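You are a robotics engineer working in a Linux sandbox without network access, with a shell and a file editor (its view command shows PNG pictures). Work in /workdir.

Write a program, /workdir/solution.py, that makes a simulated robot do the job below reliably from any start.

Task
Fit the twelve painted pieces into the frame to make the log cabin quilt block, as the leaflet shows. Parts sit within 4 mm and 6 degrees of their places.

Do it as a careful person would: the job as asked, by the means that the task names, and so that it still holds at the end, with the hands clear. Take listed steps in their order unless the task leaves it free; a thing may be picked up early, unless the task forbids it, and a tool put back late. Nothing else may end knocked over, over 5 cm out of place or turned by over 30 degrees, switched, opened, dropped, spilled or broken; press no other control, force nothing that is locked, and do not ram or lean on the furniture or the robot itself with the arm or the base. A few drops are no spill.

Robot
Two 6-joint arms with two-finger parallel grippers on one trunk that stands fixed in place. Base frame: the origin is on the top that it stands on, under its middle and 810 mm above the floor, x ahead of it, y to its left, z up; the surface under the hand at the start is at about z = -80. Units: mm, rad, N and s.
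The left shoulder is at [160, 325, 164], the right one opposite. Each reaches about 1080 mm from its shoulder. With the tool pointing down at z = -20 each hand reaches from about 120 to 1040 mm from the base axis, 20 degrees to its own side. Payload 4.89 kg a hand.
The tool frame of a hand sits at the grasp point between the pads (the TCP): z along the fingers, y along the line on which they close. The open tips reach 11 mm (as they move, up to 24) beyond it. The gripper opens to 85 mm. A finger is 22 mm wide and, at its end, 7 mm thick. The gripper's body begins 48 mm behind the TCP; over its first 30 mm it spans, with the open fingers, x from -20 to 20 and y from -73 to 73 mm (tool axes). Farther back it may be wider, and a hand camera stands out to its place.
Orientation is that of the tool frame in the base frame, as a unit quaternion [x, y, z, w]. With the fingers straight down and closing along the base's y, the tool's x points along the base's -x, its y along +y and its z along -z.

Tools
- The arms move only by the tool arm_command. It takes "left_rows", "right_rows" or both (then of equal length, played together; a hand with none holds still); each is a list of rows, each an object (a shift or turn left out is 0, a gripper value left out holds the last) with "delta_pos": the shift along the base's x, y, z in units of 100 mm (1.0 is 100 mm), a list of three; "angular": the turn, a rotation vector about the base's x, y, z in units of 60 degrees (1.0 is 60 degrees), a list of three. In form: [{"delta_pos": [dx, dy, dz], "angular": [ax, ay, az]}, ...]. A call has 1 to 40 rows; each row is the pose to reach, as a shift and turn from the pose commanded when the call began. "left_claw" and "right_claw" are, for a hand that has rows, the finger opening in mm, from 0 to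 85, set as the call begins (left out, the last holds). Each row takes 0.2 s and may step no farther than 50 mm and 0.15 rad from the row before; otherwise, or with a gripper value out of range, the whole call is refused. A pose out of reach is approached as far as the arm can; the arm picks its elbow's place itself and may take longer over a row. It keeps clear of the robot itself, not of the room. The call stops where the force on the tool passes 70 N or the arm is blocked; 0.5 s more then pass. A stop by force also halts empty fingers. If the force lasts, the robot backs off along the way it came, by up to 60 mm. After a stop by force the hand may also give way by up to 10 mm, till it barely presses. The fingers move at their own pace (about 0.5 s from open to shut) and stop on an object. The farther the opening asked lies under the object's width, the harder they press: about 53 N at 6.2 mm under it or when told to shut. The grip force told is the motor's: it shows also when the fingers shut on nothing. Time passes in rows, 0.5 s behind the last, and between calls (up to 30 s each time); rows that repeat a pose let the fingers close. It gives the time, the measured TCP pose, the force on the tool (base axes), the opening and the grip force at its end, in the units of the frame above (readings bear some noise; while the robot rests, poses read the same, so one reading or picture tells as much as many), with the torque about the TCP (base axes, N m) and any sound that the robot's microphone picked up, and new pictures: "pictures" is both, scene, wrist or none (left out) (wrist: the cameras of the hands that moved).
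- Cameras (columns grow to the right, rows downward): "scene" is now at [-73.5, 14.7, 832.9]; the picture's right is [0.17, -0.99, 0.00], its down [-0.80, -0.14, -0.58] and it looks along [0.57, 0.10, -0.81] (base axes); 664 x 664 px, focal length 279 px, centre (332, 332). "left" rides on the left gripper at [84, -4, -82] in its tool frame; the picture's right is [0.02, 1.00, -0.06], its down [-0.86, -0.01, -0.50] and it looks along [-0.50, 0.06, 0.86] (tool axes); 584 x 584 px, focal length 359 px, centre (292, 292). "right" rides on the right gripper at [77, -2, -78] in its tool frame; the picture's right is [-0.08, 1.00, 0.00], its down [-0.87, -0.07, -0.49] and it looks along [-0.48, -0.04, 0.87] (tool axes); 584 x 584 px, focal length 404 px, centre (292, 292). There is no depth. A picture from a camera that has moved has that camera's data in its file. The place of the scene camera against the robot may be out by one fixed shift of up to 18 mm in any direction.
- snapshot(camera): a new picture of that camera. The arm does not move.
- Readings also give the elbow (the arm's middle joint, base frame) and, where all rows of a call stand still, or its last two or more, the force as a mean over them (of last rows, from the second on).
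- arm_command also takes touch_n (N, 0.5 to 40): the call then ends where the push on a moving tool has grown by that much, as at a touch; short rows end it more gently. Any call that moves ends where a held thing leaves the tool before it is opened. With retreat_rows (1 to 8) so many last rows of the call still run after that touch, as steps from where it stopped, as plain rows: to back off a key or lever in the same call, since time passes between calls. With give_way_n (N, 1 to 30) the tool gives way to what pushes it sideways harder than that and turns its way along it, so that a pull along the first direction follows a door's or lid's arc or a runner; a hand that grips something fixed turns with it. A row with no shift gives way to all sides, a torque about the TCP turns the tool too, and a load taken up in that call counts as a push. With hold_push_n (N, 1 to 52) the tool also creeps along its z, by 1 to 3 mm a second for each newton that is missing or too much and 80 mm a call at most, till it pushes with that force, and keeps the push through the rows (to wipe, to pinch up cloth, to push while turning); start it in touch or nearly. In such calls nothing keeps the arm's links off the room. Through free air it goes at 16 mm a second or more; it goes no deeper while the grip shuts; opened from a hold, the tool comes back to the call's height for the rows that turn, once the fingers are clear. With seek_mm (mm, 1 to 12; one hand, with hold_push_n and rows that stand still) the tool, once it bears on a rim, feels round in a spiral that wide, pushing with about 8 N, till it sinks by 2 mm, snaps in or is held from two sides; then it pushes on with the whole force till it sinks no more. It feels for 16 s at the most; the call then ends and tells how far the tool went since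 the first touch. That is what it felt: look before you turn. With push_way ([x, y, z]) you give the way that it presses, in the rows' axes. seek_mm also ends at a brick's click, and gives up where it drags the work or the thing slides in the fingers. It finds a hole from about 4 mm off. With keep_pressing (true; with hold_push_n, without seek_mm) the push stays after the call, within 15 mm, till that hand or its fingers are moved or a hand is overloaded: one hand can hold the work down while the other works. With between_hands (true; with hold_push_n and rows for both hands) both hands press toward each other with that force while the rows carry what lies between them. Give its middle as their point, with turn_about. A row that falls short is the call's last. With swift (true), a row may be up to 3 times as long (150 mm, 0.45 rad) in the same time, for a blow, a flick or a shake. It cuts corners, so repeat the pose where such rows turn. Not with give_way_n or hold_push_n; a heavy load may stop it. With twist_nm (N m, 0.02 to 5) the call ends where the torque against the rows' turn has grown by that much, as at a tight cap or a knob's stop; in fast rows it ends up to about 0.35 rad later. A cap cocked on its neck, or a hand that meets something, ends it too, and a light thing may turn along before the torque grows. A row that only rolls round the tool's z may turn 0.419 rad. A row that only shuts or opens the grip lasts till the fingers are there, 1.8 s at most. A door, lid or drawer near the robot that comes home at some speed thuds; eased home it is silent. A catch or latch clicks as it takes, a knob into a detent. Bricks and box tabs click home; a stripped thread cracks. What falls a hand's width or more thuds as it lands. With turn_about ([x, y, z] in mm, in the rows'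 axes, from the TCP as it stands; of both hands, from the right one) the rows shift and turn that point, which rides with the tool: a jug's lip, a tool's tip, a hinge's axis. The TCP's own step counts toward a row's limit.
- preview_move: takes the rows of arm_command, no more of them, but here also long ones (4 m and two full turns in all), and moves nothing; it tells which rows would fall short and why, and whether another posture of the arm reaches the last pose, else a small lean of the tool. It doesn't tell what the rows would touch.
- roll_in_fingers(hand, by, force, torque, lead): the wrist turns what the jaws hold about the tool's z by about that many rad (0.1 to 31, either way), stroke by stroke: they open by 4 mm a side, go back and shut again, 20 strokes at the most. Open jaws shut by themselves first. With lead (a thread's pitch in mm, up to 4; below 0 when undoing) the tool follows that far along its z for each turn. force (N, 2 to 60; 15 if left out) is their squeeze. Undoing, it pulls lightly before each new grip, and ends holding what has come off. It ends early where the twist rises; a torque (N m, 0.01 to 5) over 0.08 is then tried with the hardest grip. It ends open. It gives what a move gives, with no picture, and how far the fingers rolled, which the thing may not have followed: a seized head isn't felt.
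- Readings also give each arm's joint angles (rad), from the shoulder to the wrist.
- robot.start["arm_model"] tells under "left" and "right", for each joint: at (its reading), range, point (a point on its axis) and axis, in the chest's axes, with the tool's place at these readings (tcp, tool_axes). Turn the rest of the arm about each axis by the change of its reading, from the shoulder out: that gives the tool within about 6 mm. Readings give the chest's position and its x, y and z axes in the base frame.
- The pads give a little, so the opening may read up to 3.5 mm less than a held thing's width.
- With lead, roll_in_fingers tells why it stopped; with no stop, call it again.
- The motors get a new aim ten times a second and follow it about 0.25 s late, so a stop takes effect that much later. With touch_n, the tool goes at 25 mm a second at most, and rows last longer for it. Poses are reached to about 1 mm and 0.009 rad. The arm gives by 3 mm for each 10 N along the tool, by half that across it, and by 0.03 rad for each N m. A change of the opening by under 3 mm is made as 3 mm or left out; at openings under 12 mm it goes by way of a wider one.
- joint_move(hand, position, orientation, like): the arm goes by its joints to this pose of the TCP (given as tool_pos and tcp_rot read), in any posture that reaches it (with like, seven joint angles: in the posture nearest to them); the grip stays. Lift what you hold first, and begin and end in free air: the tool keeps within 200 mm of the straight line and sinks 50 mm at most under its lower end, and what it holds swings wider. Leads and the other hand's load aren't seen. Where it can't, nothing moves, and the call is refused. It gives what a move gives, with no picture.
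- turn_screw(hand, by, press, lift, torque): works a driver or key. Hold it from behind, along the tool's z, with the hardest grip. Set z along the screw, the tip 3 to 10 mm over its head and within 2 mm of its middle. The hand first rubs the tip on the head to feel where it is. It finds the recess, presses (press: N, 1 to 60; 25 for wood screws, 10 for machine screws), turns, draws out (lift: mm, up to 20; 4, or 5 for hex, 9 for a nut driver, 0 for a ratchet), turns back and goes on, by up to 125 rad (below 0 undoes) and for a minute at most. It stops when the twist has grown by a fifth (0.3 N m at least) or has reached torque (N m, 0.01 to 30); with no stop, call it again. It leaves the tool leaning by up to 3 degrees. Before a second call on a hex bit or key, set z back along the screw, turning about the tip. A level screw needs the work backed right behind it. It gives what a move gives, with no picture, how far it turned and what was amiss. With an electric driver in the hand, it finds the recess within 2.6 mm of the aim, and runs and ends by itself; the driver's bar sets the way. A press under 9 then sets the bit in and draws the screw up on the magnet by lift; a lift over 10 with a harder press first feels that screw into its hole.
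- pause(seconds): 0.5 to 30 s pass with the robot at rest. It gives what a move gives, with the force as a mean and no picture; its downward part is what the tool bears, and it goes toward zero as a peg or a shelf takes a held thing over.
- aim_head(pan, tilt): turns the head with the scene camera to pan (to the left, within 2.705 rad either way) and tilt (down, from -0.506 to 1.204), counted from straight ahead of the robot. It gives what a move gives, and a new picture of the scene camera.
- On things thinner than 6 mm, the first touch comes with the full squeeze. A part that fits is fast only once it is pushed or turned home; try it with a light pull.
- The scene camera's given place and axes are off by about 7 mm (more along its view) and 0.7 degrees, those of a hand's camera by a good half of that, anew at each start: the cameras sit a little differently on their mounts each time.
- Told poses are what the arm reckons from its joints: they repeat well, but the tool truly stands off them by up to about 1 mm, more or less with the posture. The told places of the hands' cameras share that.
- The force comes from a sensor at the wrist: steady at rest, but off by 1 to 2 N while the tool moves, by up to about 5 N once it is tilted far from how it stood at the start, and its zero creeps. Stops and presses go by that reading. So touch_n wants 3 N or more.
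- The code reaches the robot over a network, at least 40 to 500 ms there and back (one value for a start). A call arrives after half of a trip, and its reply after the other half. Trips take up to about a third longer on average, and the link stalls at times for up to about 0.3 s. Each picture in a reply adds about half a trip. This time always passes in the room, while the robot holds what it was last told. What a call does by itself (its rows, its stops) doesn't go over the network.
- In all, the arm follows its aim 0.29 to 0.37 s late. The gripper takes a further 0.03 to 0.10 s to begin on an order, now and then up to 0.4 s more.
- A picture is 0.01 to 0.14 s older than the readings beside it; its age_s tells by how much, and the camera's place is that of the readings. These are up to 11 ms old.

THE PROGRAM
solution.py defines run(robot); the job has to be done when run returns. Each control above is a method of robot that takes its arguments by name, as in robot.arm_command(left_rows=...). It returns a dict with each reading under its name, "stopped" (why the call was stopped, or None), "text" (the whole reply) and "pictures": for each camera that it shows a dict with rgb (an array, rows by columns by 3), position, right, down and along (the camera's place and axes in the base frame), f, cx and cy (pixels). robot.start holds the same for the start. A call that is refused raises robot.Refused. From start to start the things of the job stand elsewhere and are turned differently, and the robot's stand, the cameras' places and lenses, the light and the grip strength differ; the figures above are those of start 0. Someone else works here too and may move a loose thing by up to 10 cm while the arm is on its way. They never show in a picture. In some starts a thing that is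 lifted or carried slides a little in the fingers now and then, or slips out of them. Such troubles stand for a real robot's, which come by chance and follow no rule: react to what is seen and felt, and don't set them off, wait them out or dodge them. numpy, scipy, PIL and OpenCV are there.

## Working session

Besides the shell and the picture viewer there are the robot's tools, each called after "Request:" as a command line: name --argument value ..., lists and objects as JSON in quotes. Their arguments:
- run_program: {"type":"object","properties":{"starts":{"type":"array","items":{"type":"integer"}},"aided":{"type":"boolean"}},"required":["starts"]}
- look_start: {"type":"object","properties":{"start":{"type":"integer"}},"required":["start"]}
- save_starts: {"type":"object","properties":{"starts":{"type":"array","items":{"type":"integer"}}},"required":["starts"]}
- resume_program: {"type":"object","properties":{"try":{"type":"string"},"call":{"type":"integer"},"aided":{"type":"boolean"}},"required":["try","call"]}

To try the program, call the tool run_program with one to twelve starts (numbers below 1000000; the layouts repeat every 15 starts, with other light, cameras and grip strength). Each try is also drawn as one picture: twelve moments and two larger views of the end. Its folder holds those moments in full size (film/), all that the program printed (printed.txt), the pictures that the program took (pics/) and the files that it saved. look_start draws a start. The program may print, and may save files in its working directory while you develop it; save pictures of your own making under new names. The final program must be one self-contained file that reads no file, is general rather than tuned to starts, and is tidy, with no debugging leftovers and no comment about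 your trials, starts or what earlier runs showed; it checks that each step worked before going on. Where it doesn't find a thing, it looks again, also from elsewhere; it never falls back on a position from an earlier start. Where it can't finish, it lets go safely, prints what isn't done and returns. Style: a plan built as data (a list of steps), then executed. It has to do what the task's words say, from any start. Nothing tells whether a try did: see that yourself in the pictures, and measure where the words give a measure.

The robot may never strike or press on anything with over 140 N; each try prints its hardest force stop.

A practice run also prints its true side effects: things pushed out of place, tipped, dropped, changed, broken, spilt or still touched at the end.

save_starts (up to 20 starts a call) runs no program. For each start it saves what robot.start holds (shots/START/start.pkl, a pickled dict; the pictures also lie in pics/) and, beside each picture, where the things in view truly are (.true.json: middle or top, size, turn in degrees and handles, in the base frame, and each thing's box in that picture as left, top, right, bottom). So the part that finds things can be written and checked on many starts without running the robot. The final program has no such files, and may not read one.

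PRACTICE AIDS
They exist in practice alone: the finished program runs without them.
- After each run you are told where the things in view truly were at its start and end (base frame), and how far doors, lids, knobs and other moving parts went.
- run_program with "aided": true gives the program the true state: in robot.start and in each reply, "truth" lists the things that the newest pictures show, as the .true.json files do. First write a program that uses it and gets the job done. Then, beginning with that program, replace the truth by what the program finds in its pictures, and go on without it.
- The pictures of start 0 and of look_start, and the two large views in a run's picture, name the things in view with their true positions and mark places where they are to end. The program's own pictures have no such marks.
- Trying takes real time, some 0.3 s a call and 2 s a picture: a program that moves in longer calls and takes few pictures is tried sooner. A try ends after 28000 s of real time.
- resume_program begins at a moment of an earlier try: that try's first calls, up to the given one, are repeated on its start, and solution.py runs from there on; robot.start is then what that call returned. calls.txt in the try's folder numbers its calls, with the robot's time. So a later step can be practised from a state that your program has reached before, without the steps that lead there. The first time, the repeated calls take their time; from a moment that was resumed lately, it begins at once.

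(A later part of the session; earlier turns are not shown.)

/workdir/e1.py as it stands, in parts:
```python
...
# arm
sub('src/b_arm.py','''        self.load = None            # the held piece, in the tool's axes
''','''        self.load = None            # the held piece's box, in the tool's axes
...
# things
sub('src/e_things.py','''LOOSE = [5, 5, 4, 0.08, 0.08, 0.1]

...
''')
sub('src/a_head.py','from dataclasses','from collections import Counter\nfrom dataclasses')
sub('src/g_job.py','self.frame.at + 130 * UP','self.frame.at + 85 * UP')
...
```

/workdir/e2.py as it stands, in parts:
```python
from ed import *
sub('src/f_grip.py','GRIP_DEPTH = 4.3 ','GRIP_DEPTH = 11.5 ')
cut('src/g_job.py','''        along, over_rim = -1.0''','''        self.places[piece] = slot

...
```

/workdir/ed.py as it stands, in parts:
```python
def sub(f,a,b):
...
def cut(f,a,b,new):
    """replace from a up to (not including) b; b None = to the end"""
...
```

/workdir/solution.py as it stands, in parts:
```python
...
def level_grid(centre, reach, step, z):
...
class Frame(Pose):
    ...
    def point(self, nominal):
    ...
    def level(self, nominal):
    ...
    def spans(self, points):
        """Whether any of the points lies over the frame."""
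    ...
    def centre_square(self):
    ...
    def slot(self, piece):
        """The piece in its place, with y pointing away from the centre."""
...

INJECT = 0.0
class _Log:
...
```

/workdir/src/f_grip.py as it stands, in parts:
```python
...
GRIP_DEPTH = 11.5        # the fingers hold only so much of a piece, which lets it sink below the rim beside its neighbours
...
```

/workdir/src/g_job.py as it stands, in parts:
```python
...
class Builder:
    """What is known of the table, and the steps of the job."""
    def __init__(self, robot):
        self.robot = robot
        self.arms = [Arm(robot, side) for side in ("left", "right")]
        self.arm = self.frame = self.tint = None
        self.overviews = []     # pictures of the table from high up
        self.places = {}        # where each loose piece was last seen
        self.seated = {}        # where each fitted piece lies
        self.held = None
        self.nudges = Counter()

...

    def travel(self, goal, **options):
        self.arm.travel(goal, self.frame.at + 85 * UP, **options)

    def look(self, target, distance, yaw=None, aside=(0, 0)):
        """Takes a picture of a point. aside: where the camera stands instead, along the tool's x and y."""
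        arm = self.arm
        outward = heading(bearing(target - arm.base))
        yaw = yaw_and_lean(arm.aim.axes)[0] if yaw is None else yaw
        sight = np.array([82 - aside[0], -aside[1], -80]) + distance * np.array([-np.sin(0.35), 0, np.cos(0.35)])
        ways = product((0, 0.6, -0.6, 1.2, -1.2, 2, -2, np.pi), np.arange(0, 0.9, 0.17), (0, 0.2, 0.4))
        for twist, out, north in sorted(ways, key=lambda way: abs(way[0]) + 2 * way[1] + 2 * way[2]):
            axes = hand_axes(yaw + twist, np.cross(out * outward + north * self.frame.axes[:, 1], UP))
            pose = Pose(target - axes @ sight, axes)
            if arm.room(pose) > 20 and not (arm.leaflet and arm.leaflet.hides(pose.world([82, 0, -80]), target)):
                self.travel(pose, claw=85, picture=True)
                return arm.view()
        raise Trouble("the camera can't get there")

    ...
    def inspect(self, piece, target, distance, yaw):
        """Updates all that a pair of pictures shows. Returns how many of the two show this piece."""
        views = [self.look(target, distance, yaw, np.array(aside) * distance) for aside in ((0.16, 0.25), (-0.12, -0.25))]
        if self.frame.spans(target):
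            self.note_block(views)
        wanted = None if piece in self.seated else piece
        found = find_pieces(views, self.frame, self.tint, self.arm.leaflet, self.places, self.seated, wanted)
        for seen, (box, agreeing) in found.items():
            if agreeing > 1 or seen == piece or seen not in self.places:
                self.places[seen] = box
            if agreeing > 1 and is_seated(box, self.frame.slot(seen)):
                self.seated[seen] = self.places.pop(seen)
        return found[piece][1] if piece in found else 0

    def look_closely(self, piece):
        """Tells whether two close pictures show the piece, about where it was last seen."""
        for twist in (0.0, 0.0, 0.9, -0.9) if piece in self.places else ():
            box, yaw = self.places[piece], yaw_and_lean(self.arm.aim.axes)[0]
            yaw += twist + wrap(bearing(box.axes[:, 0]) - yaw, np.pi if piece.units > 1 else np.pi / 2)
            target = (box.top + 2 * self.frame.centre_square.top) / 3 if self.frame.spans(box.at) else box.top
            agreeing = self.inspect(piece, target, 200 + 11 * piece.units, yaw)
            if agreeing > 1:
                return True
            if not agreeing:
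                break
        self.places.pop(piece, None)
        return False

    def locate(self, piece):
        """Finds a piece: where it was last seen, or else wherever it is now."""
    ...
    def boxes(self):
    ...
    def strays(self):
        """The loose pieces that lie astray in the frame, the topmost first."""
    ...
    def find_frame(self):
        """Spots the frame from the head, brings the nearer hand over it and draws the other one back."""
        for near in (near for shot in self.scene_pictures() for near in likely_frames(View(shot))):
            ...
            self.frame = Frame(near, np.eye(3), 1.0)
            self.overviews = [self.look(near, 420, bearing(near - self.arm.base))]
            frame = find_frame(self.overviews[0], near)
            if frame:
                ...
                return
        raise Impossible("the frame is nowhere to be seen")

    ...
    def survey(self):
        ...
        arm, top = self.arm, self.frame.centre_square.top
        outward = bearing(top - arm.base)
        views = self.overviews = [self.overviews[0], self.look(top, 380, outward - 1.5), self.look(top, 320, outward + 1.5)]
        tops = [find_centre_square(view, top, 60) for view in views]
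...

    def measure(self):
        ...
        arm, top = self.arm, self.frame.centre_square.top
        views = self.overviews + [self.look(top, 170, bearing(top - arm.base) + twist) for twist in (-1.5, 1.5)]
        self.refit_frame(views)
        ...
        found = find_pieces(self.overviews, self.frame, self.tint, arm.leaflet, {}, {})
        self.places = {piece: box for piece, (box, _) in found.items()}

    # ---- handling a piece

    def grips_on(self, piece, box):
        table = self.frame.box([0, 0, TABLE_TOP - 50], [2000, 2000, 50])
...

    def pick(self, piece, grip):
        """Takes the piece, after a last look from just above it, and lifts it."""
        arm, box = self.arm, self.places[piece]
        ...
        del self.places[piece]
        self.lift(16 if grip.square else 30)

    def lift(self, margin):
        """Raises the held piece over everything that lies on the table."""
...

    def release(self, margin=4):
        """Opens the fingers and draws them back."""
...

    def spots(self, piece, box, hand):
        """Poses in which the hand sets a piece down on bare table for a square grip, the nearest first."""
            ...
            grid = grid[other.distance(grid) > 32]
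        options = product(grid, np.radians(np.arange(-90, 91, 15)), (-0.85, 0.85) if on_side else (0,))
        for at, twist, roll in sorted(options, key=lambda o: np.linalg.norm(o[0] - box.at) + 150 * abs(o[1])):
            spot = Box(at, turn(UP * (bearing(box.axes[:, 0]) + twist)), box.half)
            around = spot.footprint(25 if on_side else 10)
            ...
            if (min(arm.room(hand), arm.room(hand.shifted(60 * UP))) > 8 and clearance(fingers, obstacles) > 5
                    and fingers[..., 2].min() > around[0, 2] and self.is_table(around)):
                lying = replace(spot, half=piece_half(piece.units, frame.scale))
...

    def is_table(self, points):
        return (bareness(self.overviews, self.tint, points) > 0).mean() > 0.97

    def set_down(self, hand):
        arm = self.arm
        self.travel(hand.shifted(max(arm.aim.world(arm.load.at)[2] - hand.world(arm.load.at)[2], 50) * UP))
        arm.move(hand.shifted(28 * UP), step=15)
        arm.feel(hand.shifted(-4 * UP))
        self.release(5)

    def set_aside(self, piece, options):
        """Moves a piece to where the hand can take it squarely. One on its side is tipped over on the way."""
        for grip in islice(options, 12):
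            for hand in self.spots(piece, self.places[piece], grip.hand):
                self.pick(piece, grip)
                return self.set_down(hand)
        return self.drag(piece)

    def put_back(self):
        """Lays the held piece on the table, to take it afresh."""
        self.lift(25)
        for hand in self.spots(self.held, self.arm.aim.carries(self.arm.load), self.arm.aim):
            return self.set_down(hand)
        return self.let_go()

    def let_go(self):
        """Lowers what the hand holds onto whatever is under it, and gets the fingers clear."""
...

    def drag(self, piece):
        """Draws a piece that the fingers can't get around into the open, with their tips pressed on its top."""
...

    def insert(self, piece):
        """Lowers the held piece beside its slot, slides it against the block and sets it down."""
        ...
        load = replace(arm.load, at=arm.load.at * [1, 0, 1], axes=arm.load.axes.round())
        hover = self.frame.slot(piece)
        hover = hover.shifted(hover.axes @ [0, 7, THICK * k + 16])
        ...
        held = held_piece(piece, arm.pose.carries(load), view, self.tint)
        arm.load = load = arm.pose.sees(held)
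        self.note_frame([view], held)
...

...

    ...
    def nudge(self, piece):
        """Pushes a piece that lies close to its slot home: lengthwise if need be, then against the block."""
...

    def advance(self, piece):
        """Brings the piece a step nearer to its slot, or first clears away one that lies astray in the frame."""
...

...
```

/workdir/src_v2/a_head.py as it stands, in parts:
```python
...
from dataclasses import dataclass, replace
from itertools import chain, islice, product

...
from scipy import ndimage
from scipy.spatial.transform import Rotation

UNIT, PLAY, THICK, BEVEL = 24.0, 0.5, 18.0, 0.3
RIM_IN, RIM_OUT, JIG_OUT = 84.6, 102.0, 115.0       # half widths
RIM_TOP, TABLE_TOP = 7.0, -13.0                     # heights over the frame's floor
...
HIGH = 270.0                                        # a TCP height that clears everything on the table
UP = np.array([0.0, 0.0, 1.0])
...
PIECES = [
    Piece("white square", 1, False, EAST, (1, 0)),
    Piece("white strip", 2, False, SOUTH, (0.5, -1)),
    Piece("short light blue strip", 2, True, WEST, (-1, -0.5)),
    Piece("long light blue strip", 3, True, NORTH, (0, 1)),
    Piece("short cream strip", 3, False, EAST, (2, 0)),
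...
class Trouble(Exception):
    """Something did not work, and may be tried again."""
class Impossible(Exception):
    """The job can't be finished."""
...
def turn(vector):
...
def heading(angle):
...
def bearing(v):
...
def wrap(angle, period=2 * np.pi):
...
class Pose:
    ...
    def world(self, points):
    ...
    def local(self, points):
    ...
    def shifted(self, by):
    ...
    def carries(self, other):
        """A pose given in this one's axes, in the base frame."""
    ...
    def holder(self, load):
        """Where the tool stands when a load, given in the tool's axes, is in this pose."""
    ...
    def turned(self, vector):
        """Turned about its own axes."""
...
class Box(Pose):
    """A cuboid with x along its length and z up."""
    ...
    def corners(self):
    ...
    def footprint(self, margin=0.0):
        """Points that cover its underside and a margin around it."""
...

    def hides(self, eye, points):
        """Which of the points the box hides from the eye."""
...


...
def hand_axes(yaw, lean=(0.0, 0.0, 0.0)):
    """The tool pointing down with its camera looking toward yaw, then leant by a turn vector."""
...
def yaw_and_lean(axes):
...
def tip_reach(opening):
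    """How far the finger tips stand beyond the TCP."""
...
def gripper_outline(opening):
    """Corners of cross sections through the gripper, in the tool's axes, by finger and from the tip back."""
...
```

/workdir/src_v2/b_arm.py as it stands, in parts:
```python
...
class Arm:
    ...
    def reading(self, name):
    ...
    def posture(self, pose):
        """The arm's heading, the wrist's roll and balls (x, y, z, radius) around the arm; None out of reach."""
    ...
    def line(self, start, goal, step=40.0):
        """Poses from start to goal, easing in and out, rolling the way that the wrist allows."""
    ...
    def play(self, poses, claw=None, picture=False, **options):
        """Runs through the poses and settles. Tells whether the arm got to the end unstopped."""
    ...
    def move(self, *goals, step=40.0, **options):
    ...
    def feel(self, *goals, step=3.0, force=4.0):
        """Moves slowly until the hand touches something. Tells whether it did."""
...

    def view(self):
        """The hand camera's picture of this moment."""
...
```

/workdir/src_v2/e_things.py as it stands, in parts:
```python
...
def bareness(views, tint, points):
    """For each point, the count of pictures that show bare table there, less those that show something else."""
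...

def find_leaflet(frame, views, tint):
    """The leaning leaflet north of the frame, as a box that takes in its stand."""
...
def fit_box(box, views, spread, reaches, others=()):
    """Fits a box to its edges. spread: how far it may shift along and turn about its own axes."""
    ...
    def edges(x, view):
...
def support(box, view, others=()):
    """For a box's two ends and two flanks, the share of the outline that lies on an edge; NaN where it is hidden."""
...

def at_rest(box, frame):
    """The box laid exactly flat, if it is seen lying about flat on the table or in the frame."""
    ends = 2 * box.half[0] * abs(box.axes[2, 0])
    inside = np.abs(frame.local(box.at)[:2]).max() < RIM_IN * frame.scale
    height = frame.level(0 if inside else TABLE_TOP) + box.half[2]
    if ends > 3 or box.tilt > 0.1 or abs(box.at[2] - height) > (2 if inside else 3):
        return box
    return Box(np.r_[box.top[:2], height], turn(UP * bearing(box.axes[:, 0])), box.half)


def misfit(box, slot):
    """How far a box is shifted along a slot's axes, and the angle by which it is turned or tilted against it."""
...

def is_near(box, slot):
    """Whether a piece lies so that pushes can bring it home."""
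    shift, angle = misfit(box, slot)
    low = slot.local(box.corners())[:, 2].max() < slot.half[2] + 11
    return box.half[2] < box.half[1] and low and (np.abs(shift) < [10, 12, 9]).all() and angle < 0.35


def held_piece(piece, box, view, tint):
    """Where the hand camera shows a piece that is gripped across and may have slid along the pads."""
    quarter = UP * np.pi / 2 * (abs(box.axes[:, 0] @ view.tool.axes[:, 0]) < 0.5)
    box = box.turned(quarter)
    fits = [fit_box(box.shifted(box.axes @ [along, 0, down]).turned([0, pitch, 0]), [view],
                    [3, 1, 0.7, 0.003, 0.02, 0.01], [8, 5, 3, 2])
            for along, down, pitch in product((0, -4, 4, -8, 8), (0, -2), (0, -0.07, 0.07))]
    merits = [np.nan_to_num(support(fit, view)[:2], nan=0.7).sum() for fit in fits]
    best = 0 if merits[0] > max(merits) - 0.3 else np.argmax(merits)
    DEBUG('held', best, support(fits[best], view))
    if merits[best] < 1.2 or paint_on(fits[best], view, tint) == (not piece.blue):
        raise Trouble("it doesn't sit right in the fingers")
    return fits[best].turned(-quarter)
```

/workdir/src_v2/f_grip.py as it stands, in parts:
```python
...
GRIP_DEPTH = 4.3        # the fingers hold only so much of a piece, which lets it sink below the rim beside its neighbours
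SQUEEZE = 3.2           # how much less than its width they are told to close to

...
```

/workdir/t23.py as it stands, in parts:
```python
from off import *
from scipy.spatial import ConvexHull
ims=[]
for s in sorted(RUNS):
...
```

View /workdir/v/a.png

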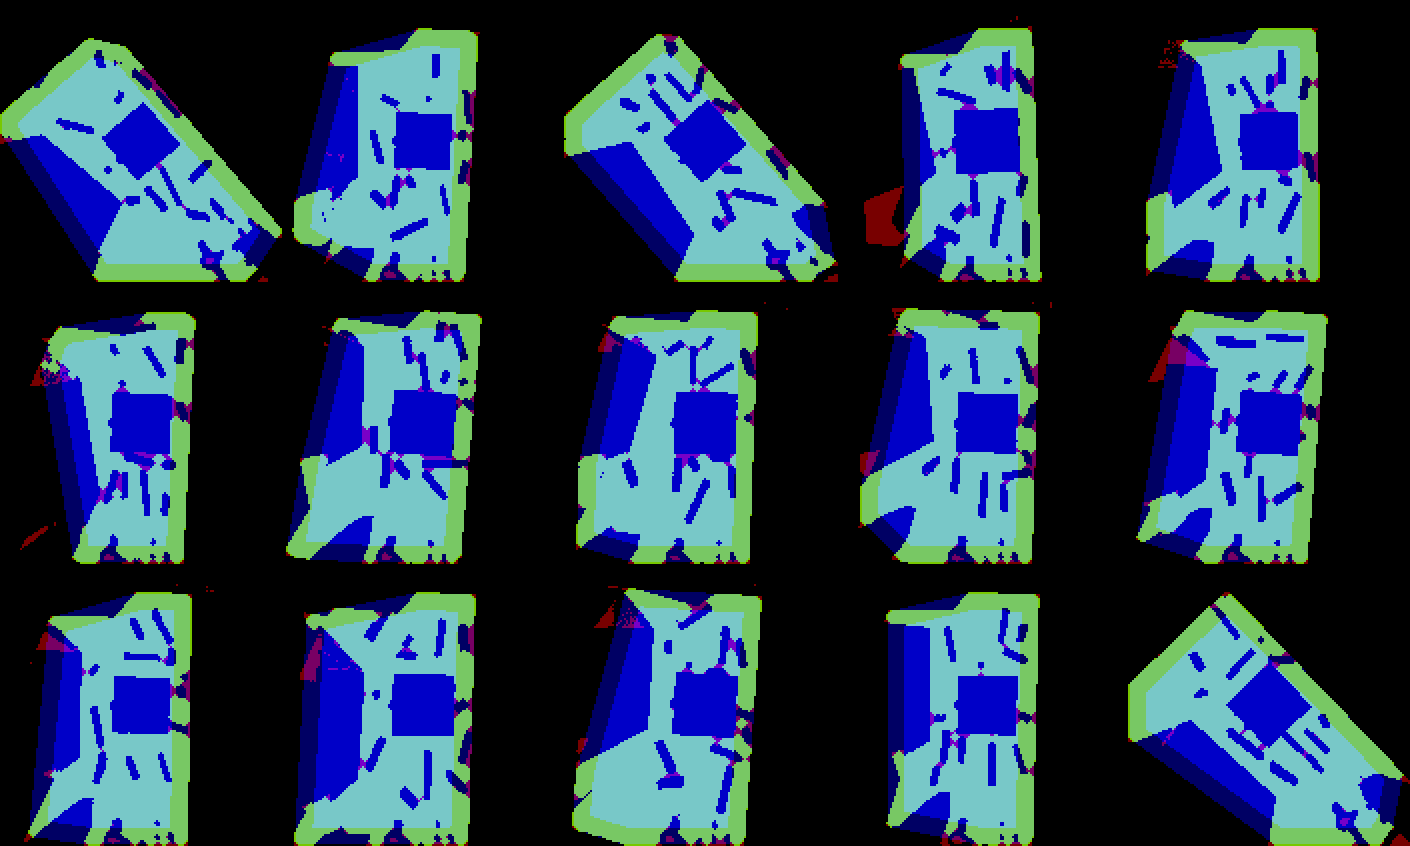

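```bash
cd /workdir && rm -r src && cp -r src_v2 src && cat > e3.py <<'E'
from ed import *
sub('src/a_head.py','from scipy.spatial.transform','from scipy.spatial import ConvexHull\nfrom scipy.spatial.transform')
sub('src/a_head.py','''    def hides(self, eye''','''    def headroom(self, points):
        """How far the lowest of those points that are over it or close beside it stands above it."""
        heights = self.corners()[:, 2]
        levels = np.linspace(heights.min(), heights.max(), 4)[:, None, None] * UP
        close = self.distance(points * [1, 1, 0] + levels).min(0) < 15
        return points[close, 2].min(initial=np.inf) - heights.max()

    def hides(self, eye''')
cut('src/b_arm.py','    def travel(','    def view(','''    def route(self, start, goal, hub, step):
        """Poses through free air: straight if that is clear, else by way of the hub, where the hand may turn."""
        upright = [hand_axes(yaw_and_lean(pose.axes)[0]) for pose in (start, goal)]
        ways = [[]]
        for at in (hub, hub + 55 * UP, hub + 155 * UP):
            ways += [[Pose(at, goal.axes)], [Pose(at, start.axes)], [Pose(at, axes) for axes in upright],
                     [Pose(at, hand_axes(bearing(hub - self.base)))]]
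        wanted = min(self.room(start), self.room(goal), 23.0) - 3
        best, most = None, -np.inf
        for way in ways:
            stops = [start, *way, goal]
            poses = [pose for a, b in zip(stops, stops[1:]) for pose in self.line(a, b, step)]
            room = min(self.room(pose) for pose in poses)
            if room > most:
                best, most = poses, room
            if room >= max(wanted, 0):
                break
        if most < min(wanted, 0):
            raise Trouble("there is no clear way for the arm")
        return best

    def follow(self, poses, **options):
        if not self.play(poses, **options):
            raise Trouble(f"the arm was held up ({self.reply['stopped']})")

''')
sub('src/g_job.py','''        self.arm.travel(goal, self.frame.at + 85 * UP, **options)''','''        self.arm.follow(self.arm.route(self.arm.aim, goal, self.frame.at + 120 * UP, 40), **options)''')
sub('src/g_job.py','''aside=(0, 0)):
        """Takes''','''aside=(0, 0), claw=85):
        """Takes''')
sub('src/g_job.py','claw=85, picture=True','claw=claw, picture=True')
sub('src/g_job.py','''np.array(aside) * distance) for aside in ((0.16, 0.25), (-0.12, -0.25))]''','''side * distance * np.array([0.07, 0.25]), 0) for side in (1, -1)]''')
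sub('src/g_job.py','''            target = (box.top + 2 * self.frame.centre_square.top) / 3 if self.frame.spans(box.at) else box.top
            agreeing = self.inspect(piece, target,''','''            agreeing = self.inspect(piece, box.top,''')
sub('src/e_things.py','def find_leaflet','''class Table:
    """Where the table has room, as the first pictures show it. pieces: the boxes that lay on it then."""

    def __init__(self, frame, views, tint, pieces):
        self.views, self.tint, self.pieces = views, tint, pieces
        grid = level_grid(frame.at, 560, 8, frame.level(TABLE_TOP))
        labels, _ = ndimage.label(ndimage.binary_opening(bareness(views, tint, grid) > 0, iterations=2))
        around = labels[(np.abs(frame.local(grid)).max(-1) < 200) & (labels > 0)]
        self.edges = ConvexHull(grid[np.isin(labels, around)][:, :2]).equations

    def from_edge(self, point):
        return -(point[..., :2] @ self.edges[:, :2].T + self.edges[:, 2]).max(-1)

    def is_free(self, points):
        """Whether nothing but pieces was seen at these points."""
        free = bareness(self.views, self.tint, points) > 0
        for box in self.pieces:
            free |= box.distance(points) < 20
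        return free.mean() > 0.97 and self.from_edge(points).min() > 15


def find_leaflet''')
cut('src/e_things.py','def at_rest','def misfit','''def at_rest(box, frame):
    """The box laid exactly flat, if it is seen lying about flat on the table, in the frame or on the block."""
    inside = np.abs(frame.local(box.at)[:2]).max() < RIM_IN * frame.scale
    for foot in (0, THICK) if inside else (TABLE_TOP,):
        height = frame.level(foot) + box.half[2]
        if box.half[0] * abs(box.axes[2, 0]) < 1.5 and box.tilt < 0.13 and abs(box.at[2] - height) < (1.8 if inside else 3):
            return Box(np.r_[box.top[:2], height], turn(UP * bearing(box.axes[:, 0])), box.half)
    return box


''')
cut('src/e_things.py','def is_near',None,'''def is_near(box, slot):
    """Whether a piece lies so that pushes can bring it home. One that leans sideways on the rim would jam."""
    shift, angle = misfit(box, slot)
    low = slot.local(box.corners())[:, 2].max() < slot.half[2] + 11 and abs(box.axes[2, 1]) < 0.16
    return box.half[2] < box.half[1] and low and (np.abs(shift) < [10, 11, 6]).all() and angle < 0.35


def held_piece(box, view):
    """Where the hand camera shows a piece that is gripped across and may have slid between the pads."""
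    def merit(fit):
        return np.nan_to_num(support(fit, view)[:2], nan=0.7).sum()

    quarter = UP * np.pi / 2 * (abs(box.axes[:, 0] @ view.tool.axes[:, 0]) < 0.5)
    box = box.turned(quarter)
    best = fit_box(box, [view], [1, 1, 0.1, 0.001, 0.001, 0.01], [8, 5, 3, 2])
    if merit(best) < 1.4:
        starts = [box.shifted(box.axes @ [along, 0, down]).turned([0, pitch, 0])
                  for along, down, pitch in product((0, -4, 4, -8, 8), (0, -2), (0, -0.07, 0.07))]
        slid = max((fit_box(start, [view], [3, 1, 0.7, 0.003, 0.02, 0.01], [8, 5, 3, 2]) for start in starts), key=merit)
        if merit(slid) > merit(best) + 0.4:
            best = slid
        DEBUG('** slid?', merit(slid), best is slid)
    DEBUG('held', support(best, view))
    return best.turned(-quarter)
''')
cut('src/f_grip.py','SQUEEZE = 3.2',None,'''SQUEEZE = 4.2           # they close to this much under its width: a firm hold, with little to fling a piece that slips
STRAIGHT = [(0.0, 0.0)]
LEANING = list(product(np.radians(np.arange(-60, 61, 10)), np.radians([0, -8, 8, -14, 14, -20, 20])))   # pitch, roll


@dataclass(frozen=True)
class Grip:
    hand: Pose
    width: float        # of the piece between the pads
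    opening: float
    square: bool        # straight from above and across a piece that lies flat, so that it can go into the frame


def clearance(points, obstacles):
    return min(box.distance(points).min() for box in obstacles)


def grips(box, arm, obstacles, leans):
    """The grips on a box that the arm can reach with the fingers clear, the best first."""
    scale, on_side = min(box.half[1:]) * 2 / THICK, box.half[2] > box.half[1]
    obstacles = [other for other in obstacles if other.distance(box.at) < 250]
    options = []
    for quarter in range(4):
        length, width = 2 * np.roll(box.half[:2], quarter)
        base = box.turned(UP * quarter * np.pi / 2)
        twist = abs(wrap(bearing(base.axes[:, 0]) - bearing(box.at - arm.base)))
        alongs = [along for along in np.arange(-80, 81, 8.0) if abs(along) < length / 2 - 7 and width < 78]
        across = not on_side and box.tilt < 0.001 and width < 1.1 * UNIT * scale
        for along, (pitch, roll), margin in product(alongs, leans, (5.0, 2.5)):
            square = across and not pitch and not roll and abs(along) < 0.2 * length + 3
            cost = (abs(along) + 2 * max(length / 2 + along - 80, 0)) / 40 + 0.05 * twist + 2 / margin
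            options.append((cost + 2 * abs(pitch) + 8 * abs(roll) + 3 * (not square),
                            base, width, along, pitch, roll, margin, square))
    for _, base, width, along, pitch, roll, margin, square in sorted(options, key=lambda option: option[0]):
        axes = turn([roll, 0, 0]) @ turn([0, pitch, 0]) @ hand_axes(0)
        opening = min(width + 2 * margin + 8 * abs(roll), 85)
        tips = gripper_outline(opening)[:, :2] - [0, 0, tip_reach(width)]
        deepest = 2 * box.half[2] - 2 + (tips @ axes.T)[..., 2].min()
        depth = GRIP_DEPTH * scale if square else min(deepest, 6 if on_side else 5 + margin)
        tip = np.array([along, -np.tan(roll) * 3, box.half[2] - depth])
        hand = base.carries(Pose(tip - axes[:, 2] * tip_reach(width), axes))
        if arm.posture(hand) and clearance(hand.world(gripper_outline(opening)), obstacles) > margin / 2 - 0.5:
            if all(arm.room(hand.shifted(way)) > 8 for way in (0, -40 * hand.axes[:, 2], 60 * UP)):
                yield Grip(hand, width, opening, square)
''')
sub('src/g_job.py','''        self.arm = self.frame = self.tint = None
''','''        self.arm = self.frame = self.tint = self.table = None
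        self.skew = 0.0         # turns the hand for the first pictures, so that a second attempt gets other ones
''')
sub('src/g_job.py','''        self.held = None
        self.nudges''','''        self.held = None        # the piece in the fingers
        self.nudges''')
sub('src/g_job.py','''outward = bearing(top - arm.base)
''','''outward = bearing(top - arm.base) + self.skew
''')
sub('src/g_job.py','''[self.overviews[0], self.look(top, 380, outward - 1.5), self.look(top, 320, outward + 1.5)]''','''[self.look(top, 370 - 30 * twist, outward + twist) for twist in (0, -1.5, 1.5)]''')
sub('src/g_job.py','''            self.overviews = [self.look(near, 420, bearing(near - self.arm.base))]
            frame = find_frame(self.overviews[0], near)''','''            frame = find_frame(self.look(near, 420, bearing(near - self.arm.base) + self.skew), near)''')
sub('src/g_job.py','''raise Impossible("the frame is nowhere''','''raise Trouble("the frame is nowhere''')
sub('src/g_job.py','''        views = self.overviews + [self.look(top, 170, bearing(top - arm.base) + twist) for twist in (-1.5, 1.5)]''','''        outward = bearing(top - arm.base) + self.skew
        views = self.overviews + [self.look(top, 170, outward + twist) for twist in (-1.5, 1.5)]''')
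sub('src/g_job.py','''for piece, (box, _) in found.items()}
''','''for piece, (box, _) in found.items()}
        self.table = Table(self.frame, self.overviews, self.tint, list(self.places.values()))
''')
cut('src/g_job.py','    def grips_on','    def pick','''    def grips_on(self, piece, box, leans=STRAIGHT):
        table = self.frame.box([0, 0, TABLE_TOP - 50], [2000, 2000, 50])
        return grips(box, self.arm, [table, *self.obstacles(piece)], leans)

''')
sub('src/g_job.py','from just above it, and lifts it.','from just above it.')
cut('src/g_job.py','        self.lift(16 if','    def release','''
    def carry(self, goal, **options):
        """Carries the held piece to just above a pose, slowly and as low as the things under its way allow."""
        arm, obstacles = self.arm, self.obstacles(self.held)
        start = arm.aim.shifted(20 * UP)
        poses = [start, *arm.route(start, goal.shifted(20 * UP), self.frame.at + 65 * UP, 20)]
        outline = np.vstack([arm.load.footprint(), gripper_outline(arm.reading("width")).reshape(-1, 3)])
        heights = []
        for pose in poses:
            points = pose.world(outline)
            unseen = min(0.25 * np.linalg.norm(points - start.world(outline), axis=1).max(), 20)
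            spare = min(points[:, 2].min() - self.frame.level(TABLE_TOP + unseen), *(box.headroom(points) for box in obstacles))
            low = pose.shifted((9 - spare) * UP)
            heights.append(low.at[2] if arm.room(low) > 3 else max(low.at[2], pose.at[2]))
        heights = ndimage.grey_dilation(heights, structure=-12.0 * np.abs(np.arange(-20, 21)).clip(1) + 12, mode="nearest")
        poses = [replace(pose, at=np.r_[pose.at[:2], height]) for pose, height in zip(poses, heights)]
        arm.follow(arm.line(arm.aim, poses[0], 12) + poses[1:], **options)

''')
sub('src/g_job.py','''        options = product(grid, np.radians(np.arange(-90, 91, 15)), (-0.85, 0.85) if on_side else (0,))
        for at, twist, roll in sorted(options, key=lambda o: np.linalg.norm(o[0] - box.at) + 150 * abs(o[1])):
''','''        costs = np.linalg.norm(grid - box.at, axis=1) + 6 * np.maximum(120 - self.table.from_edge(grid), 0)
        options = product(zip(costs, grid), np.radians(np.arange(-90, 91, 15)), (-0.85, 0.85) if on_side else (0,))
        for (_, at), twist, roll in sorted(options, key=lambda option: option[0][0] + 150 * abs(option[1])):
''')
sub('src/g_job.py','self.is_table(around)','self.table.is_free(around)')
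cut('src/g_job.py','    def is_table','    def let_go','''    def set_down(self, hand):
        self.carry(hand)
        self.arm.feel(hand.shifted(-4 * UP))
        self.release(5)

    def set_aside(self, piece, leans):
        """Tries to move a piece to where the hand can take it squarely. One on its side is tipped over there."""
        for grip in islice(self.grips_on(piece, self.places[piece], leans), 12):
            for hand in self.spots(piece, self.places[piece], grip.hand):
                self.pick(piece, grip)
                self.set_down(hand)
                return True
        return False

    def put_back(self):
        """Lays the held piece on the table, to take it afresh."""
        hand = next(self.spots(self.held, self.arm.aim.carries(self.arm.load), self.arm.aim), None)
        if hand:
            self.set_down(hand)
        else:
            self.let_go()

''')
cut('src/g_job.py','    def drag','    def insert','''    def drag(self, piece, leans):
        """Tries to draw a piece that is hemmed in into the open, with the finger tips pressed on its top."""
        arm, box = self.arm, self.places[piece]
        outward = heading(bearing(box.at - arm.base))
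        turns = [hand_axes(bearing(outward) + twist, np.cross(lean * outward, UP))
                 for lean, twist in product(sorted({abs(pitch) for pitch, _ in leans}), (0, 0.8, -0.8, 1.6, -1.6))]
        hands = (Pose(box.top - tip_reach(0) * axes[:, 2], axes) for axes in turns)
        hand = next((hand for hand in hands if min(arm.room(hand), arm.room(hand.shifted(50 * UP))) > 8), None)
        for distance, angle in product((12, 20, 30, 45), np.arange(8) * np.pi / 4) if hand else ():
            way = distance * heading(bearing(box.axes[:, 0]) + angle)
            swept = box.footprint(-2.5) + 3 * UP + np.linspace(0, way, 6)[:, None]
            if (min(arm.room(hand.shifted(way)), clearance(swept, self.obstacles(piece))) > 0
                    and self.table.from_edge(box.at + way) > min(self.table.from_edge(box.at) - 3, 50)
                    and any(self.grips_on(piece, box.shifted(0.8 * way), leans))):
                self.travel(hand.shifted(50 * UP), claw=0)
                if not arm.feel(hand.shifted(-6 * UP)):
                    raise Trouble("the fingers missed it")
                arm.move(arm.aim, arm.aim.shifted(way), step=3, hold_push_n=5, push_way=[0, 0, -1])
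                arm.move(arm.pose.shifted(50 * UP), step=15)
                DEBUG('dragged', way @ box.axes)
                self.places[piece] = box.shifted(way)
                return True
        return False

''')
cut('src/g_job.py','        hover = self.frame.slot(piece)','        arm.load = load =','''        beside = self.frame.slot(piece)
        beside = beside.shifted(beside.axes @ [0, 7, 4])
        loads = [load.turned(UP * angle) for angle in np.arange(0, 6, np.pi if piece.units > 1 else np.pi / 2)]
        loads = [load for load in loads if min(arm.room(beside.holder(load).shifted(z * UP)) for z in (0, 25)) > 3]
        if not loads:
            raise Trouble("the arm can't reach the slot with this grip")
        load = min(loads, key=lambda load: abs(arm.posture(beside.holder(load))[1] - arm.posture(arm.aim)[1]))
        self.carry(beside.holder(load), picture=True)
        view = arm.view()
        held = held_piece(arm.pose.carries(load), view)
''')
cut('src/g_job.py','    def advance',None,'''    def advance(self, due):
        """Brings a piece a step nearer to its slot, or first clears away one that lies astray in the frame."""
        piece = (self.strays() + [due])[0]
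        self.locate(piece)
        DEBUG(piece.name, *misfit(self.boxes()[piece], self.frame.slot(piece)), round(np.degrees(self.boxes()[piece].tilt), 1), [p.name for p in self.strays()])
        if piece in self.seated or piece != (self.strays() + [due])[0]:
            return
        if is_near(self.places[piece], self.frame.slot(piece)):
            self.nudges[piece] += 1
            if self.nudges[piece] % 3:
                self.nudge(piece)
                return
        grip = next(self.grips_on(piece, self.places[piece]), None)
        if grip and grip.square and self.strays() in ([], [due]):
            self.pick(piece, grip)
            self.insert(piece)
        elif not any(way(piece, leans) for leans in (STRAIGHT, LEANING) for way in (self.set_aside, self.drag)):
            raise Trouble("the fingers can't get at it")

    def fit(self, piece):
        """Works until pictures show this piece and all that come before it in their slots."""
        for _ in range(30):
            missing = [due for due in PIECES[:PIECES.index(piece) + 1] if due not in self.seated]
            if not missing:
                return
            try:
                if self.held:
                    self.put_back()
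                    self.look_over_block()
                else:
                    self.advance(missing[0])
            except Trouble as trouble:
                print(f"Fitting the {missing[0].name}: {trouble}.")
                if not (self.held and self.arm.holds):
                    self.let_go()
        raise Impossible(f"the {missing[0].name} won't go into its slot")

    def look_over_block(self):
        top = self.frame.centre_square.top
        self.inspect(None, top, 290, bearing(top - self.arm.base) + self.skew)

    def check_block(self):
        self.look_over_block()
        self.fit(PIECES[-1])

    def withdraw(self):
        """Lets go of whatever the hand holds, and parks it high over the frame."""
        if self.arm:
            self.let_go()
            self.travel(Pose(np.r_[self.frame.at[:2], HIGH], hand_axes(bearing(self.frame.at - self.arm.base))), claw=85)


PLAN = [
    ("raise the hands", Builder.raise_hands),
    ("find the frame", Builder.find_frame),
    ("survey the table", Builder.survey),
    ("measure the frame", Builder.measure),
    *((f"fit the {piece.name}", Builder.fit, piece) for piece in PIECES),
    ("check the whole block", Builder.check_block),
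    ("take the hand away", Builder.withdraw),
]


def do_step(builder, name, action, *arguments):
    for builder.skew in (0.0, 0.5, -0.5):
        try:
            return action(builder, *arguments)
        except (Trouble, builder.robot.Refused) as trouble:
            print(f"Trying to {name}: {trouble}.")
    raise Impossible(f"three attempts to {name} failed")


def run(robot):
    builder = Builder(robot)
    for number, step in enumerate(PLAN):
        try:
            do_step(builder, *step)
        except Impossible as reason:
            with suppress(Trouble, robot.Refused):
                builder.withdraw()
            print(f"Stopped: {reason}. Not done: {', '.join(name for name, *_ in PLAN[number:])}.")
            return
    print("The block is complete.")
''')
sub('src/a_head.py','chain, islice','islice')
E
python3 e3.py && ./mk.sh && cat > dbg.sh <<'E'
#!/bin/bash
# dbg.sh RUN from to
grep -v "frame moved\|held\| in \[\| load \[" /workdir/runs/$1/debug.txt | awk -F'[][]' -v a=${2:-0} -v b=${3:-9999} '$2>=a && $2<=b || !/^\[/' | sed 's/array//; s/np.float64//; s/  */ /g; s/light blue/lb/g; s/ strip//g; s/ 0.0 \[\]$//' | cut -c1-140
E
chmod +x dbg.sh; sed -i 's/^INJECT = 0.0/INJECT = 0.35/' solution.py
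```

```text
1608 solution.py
```

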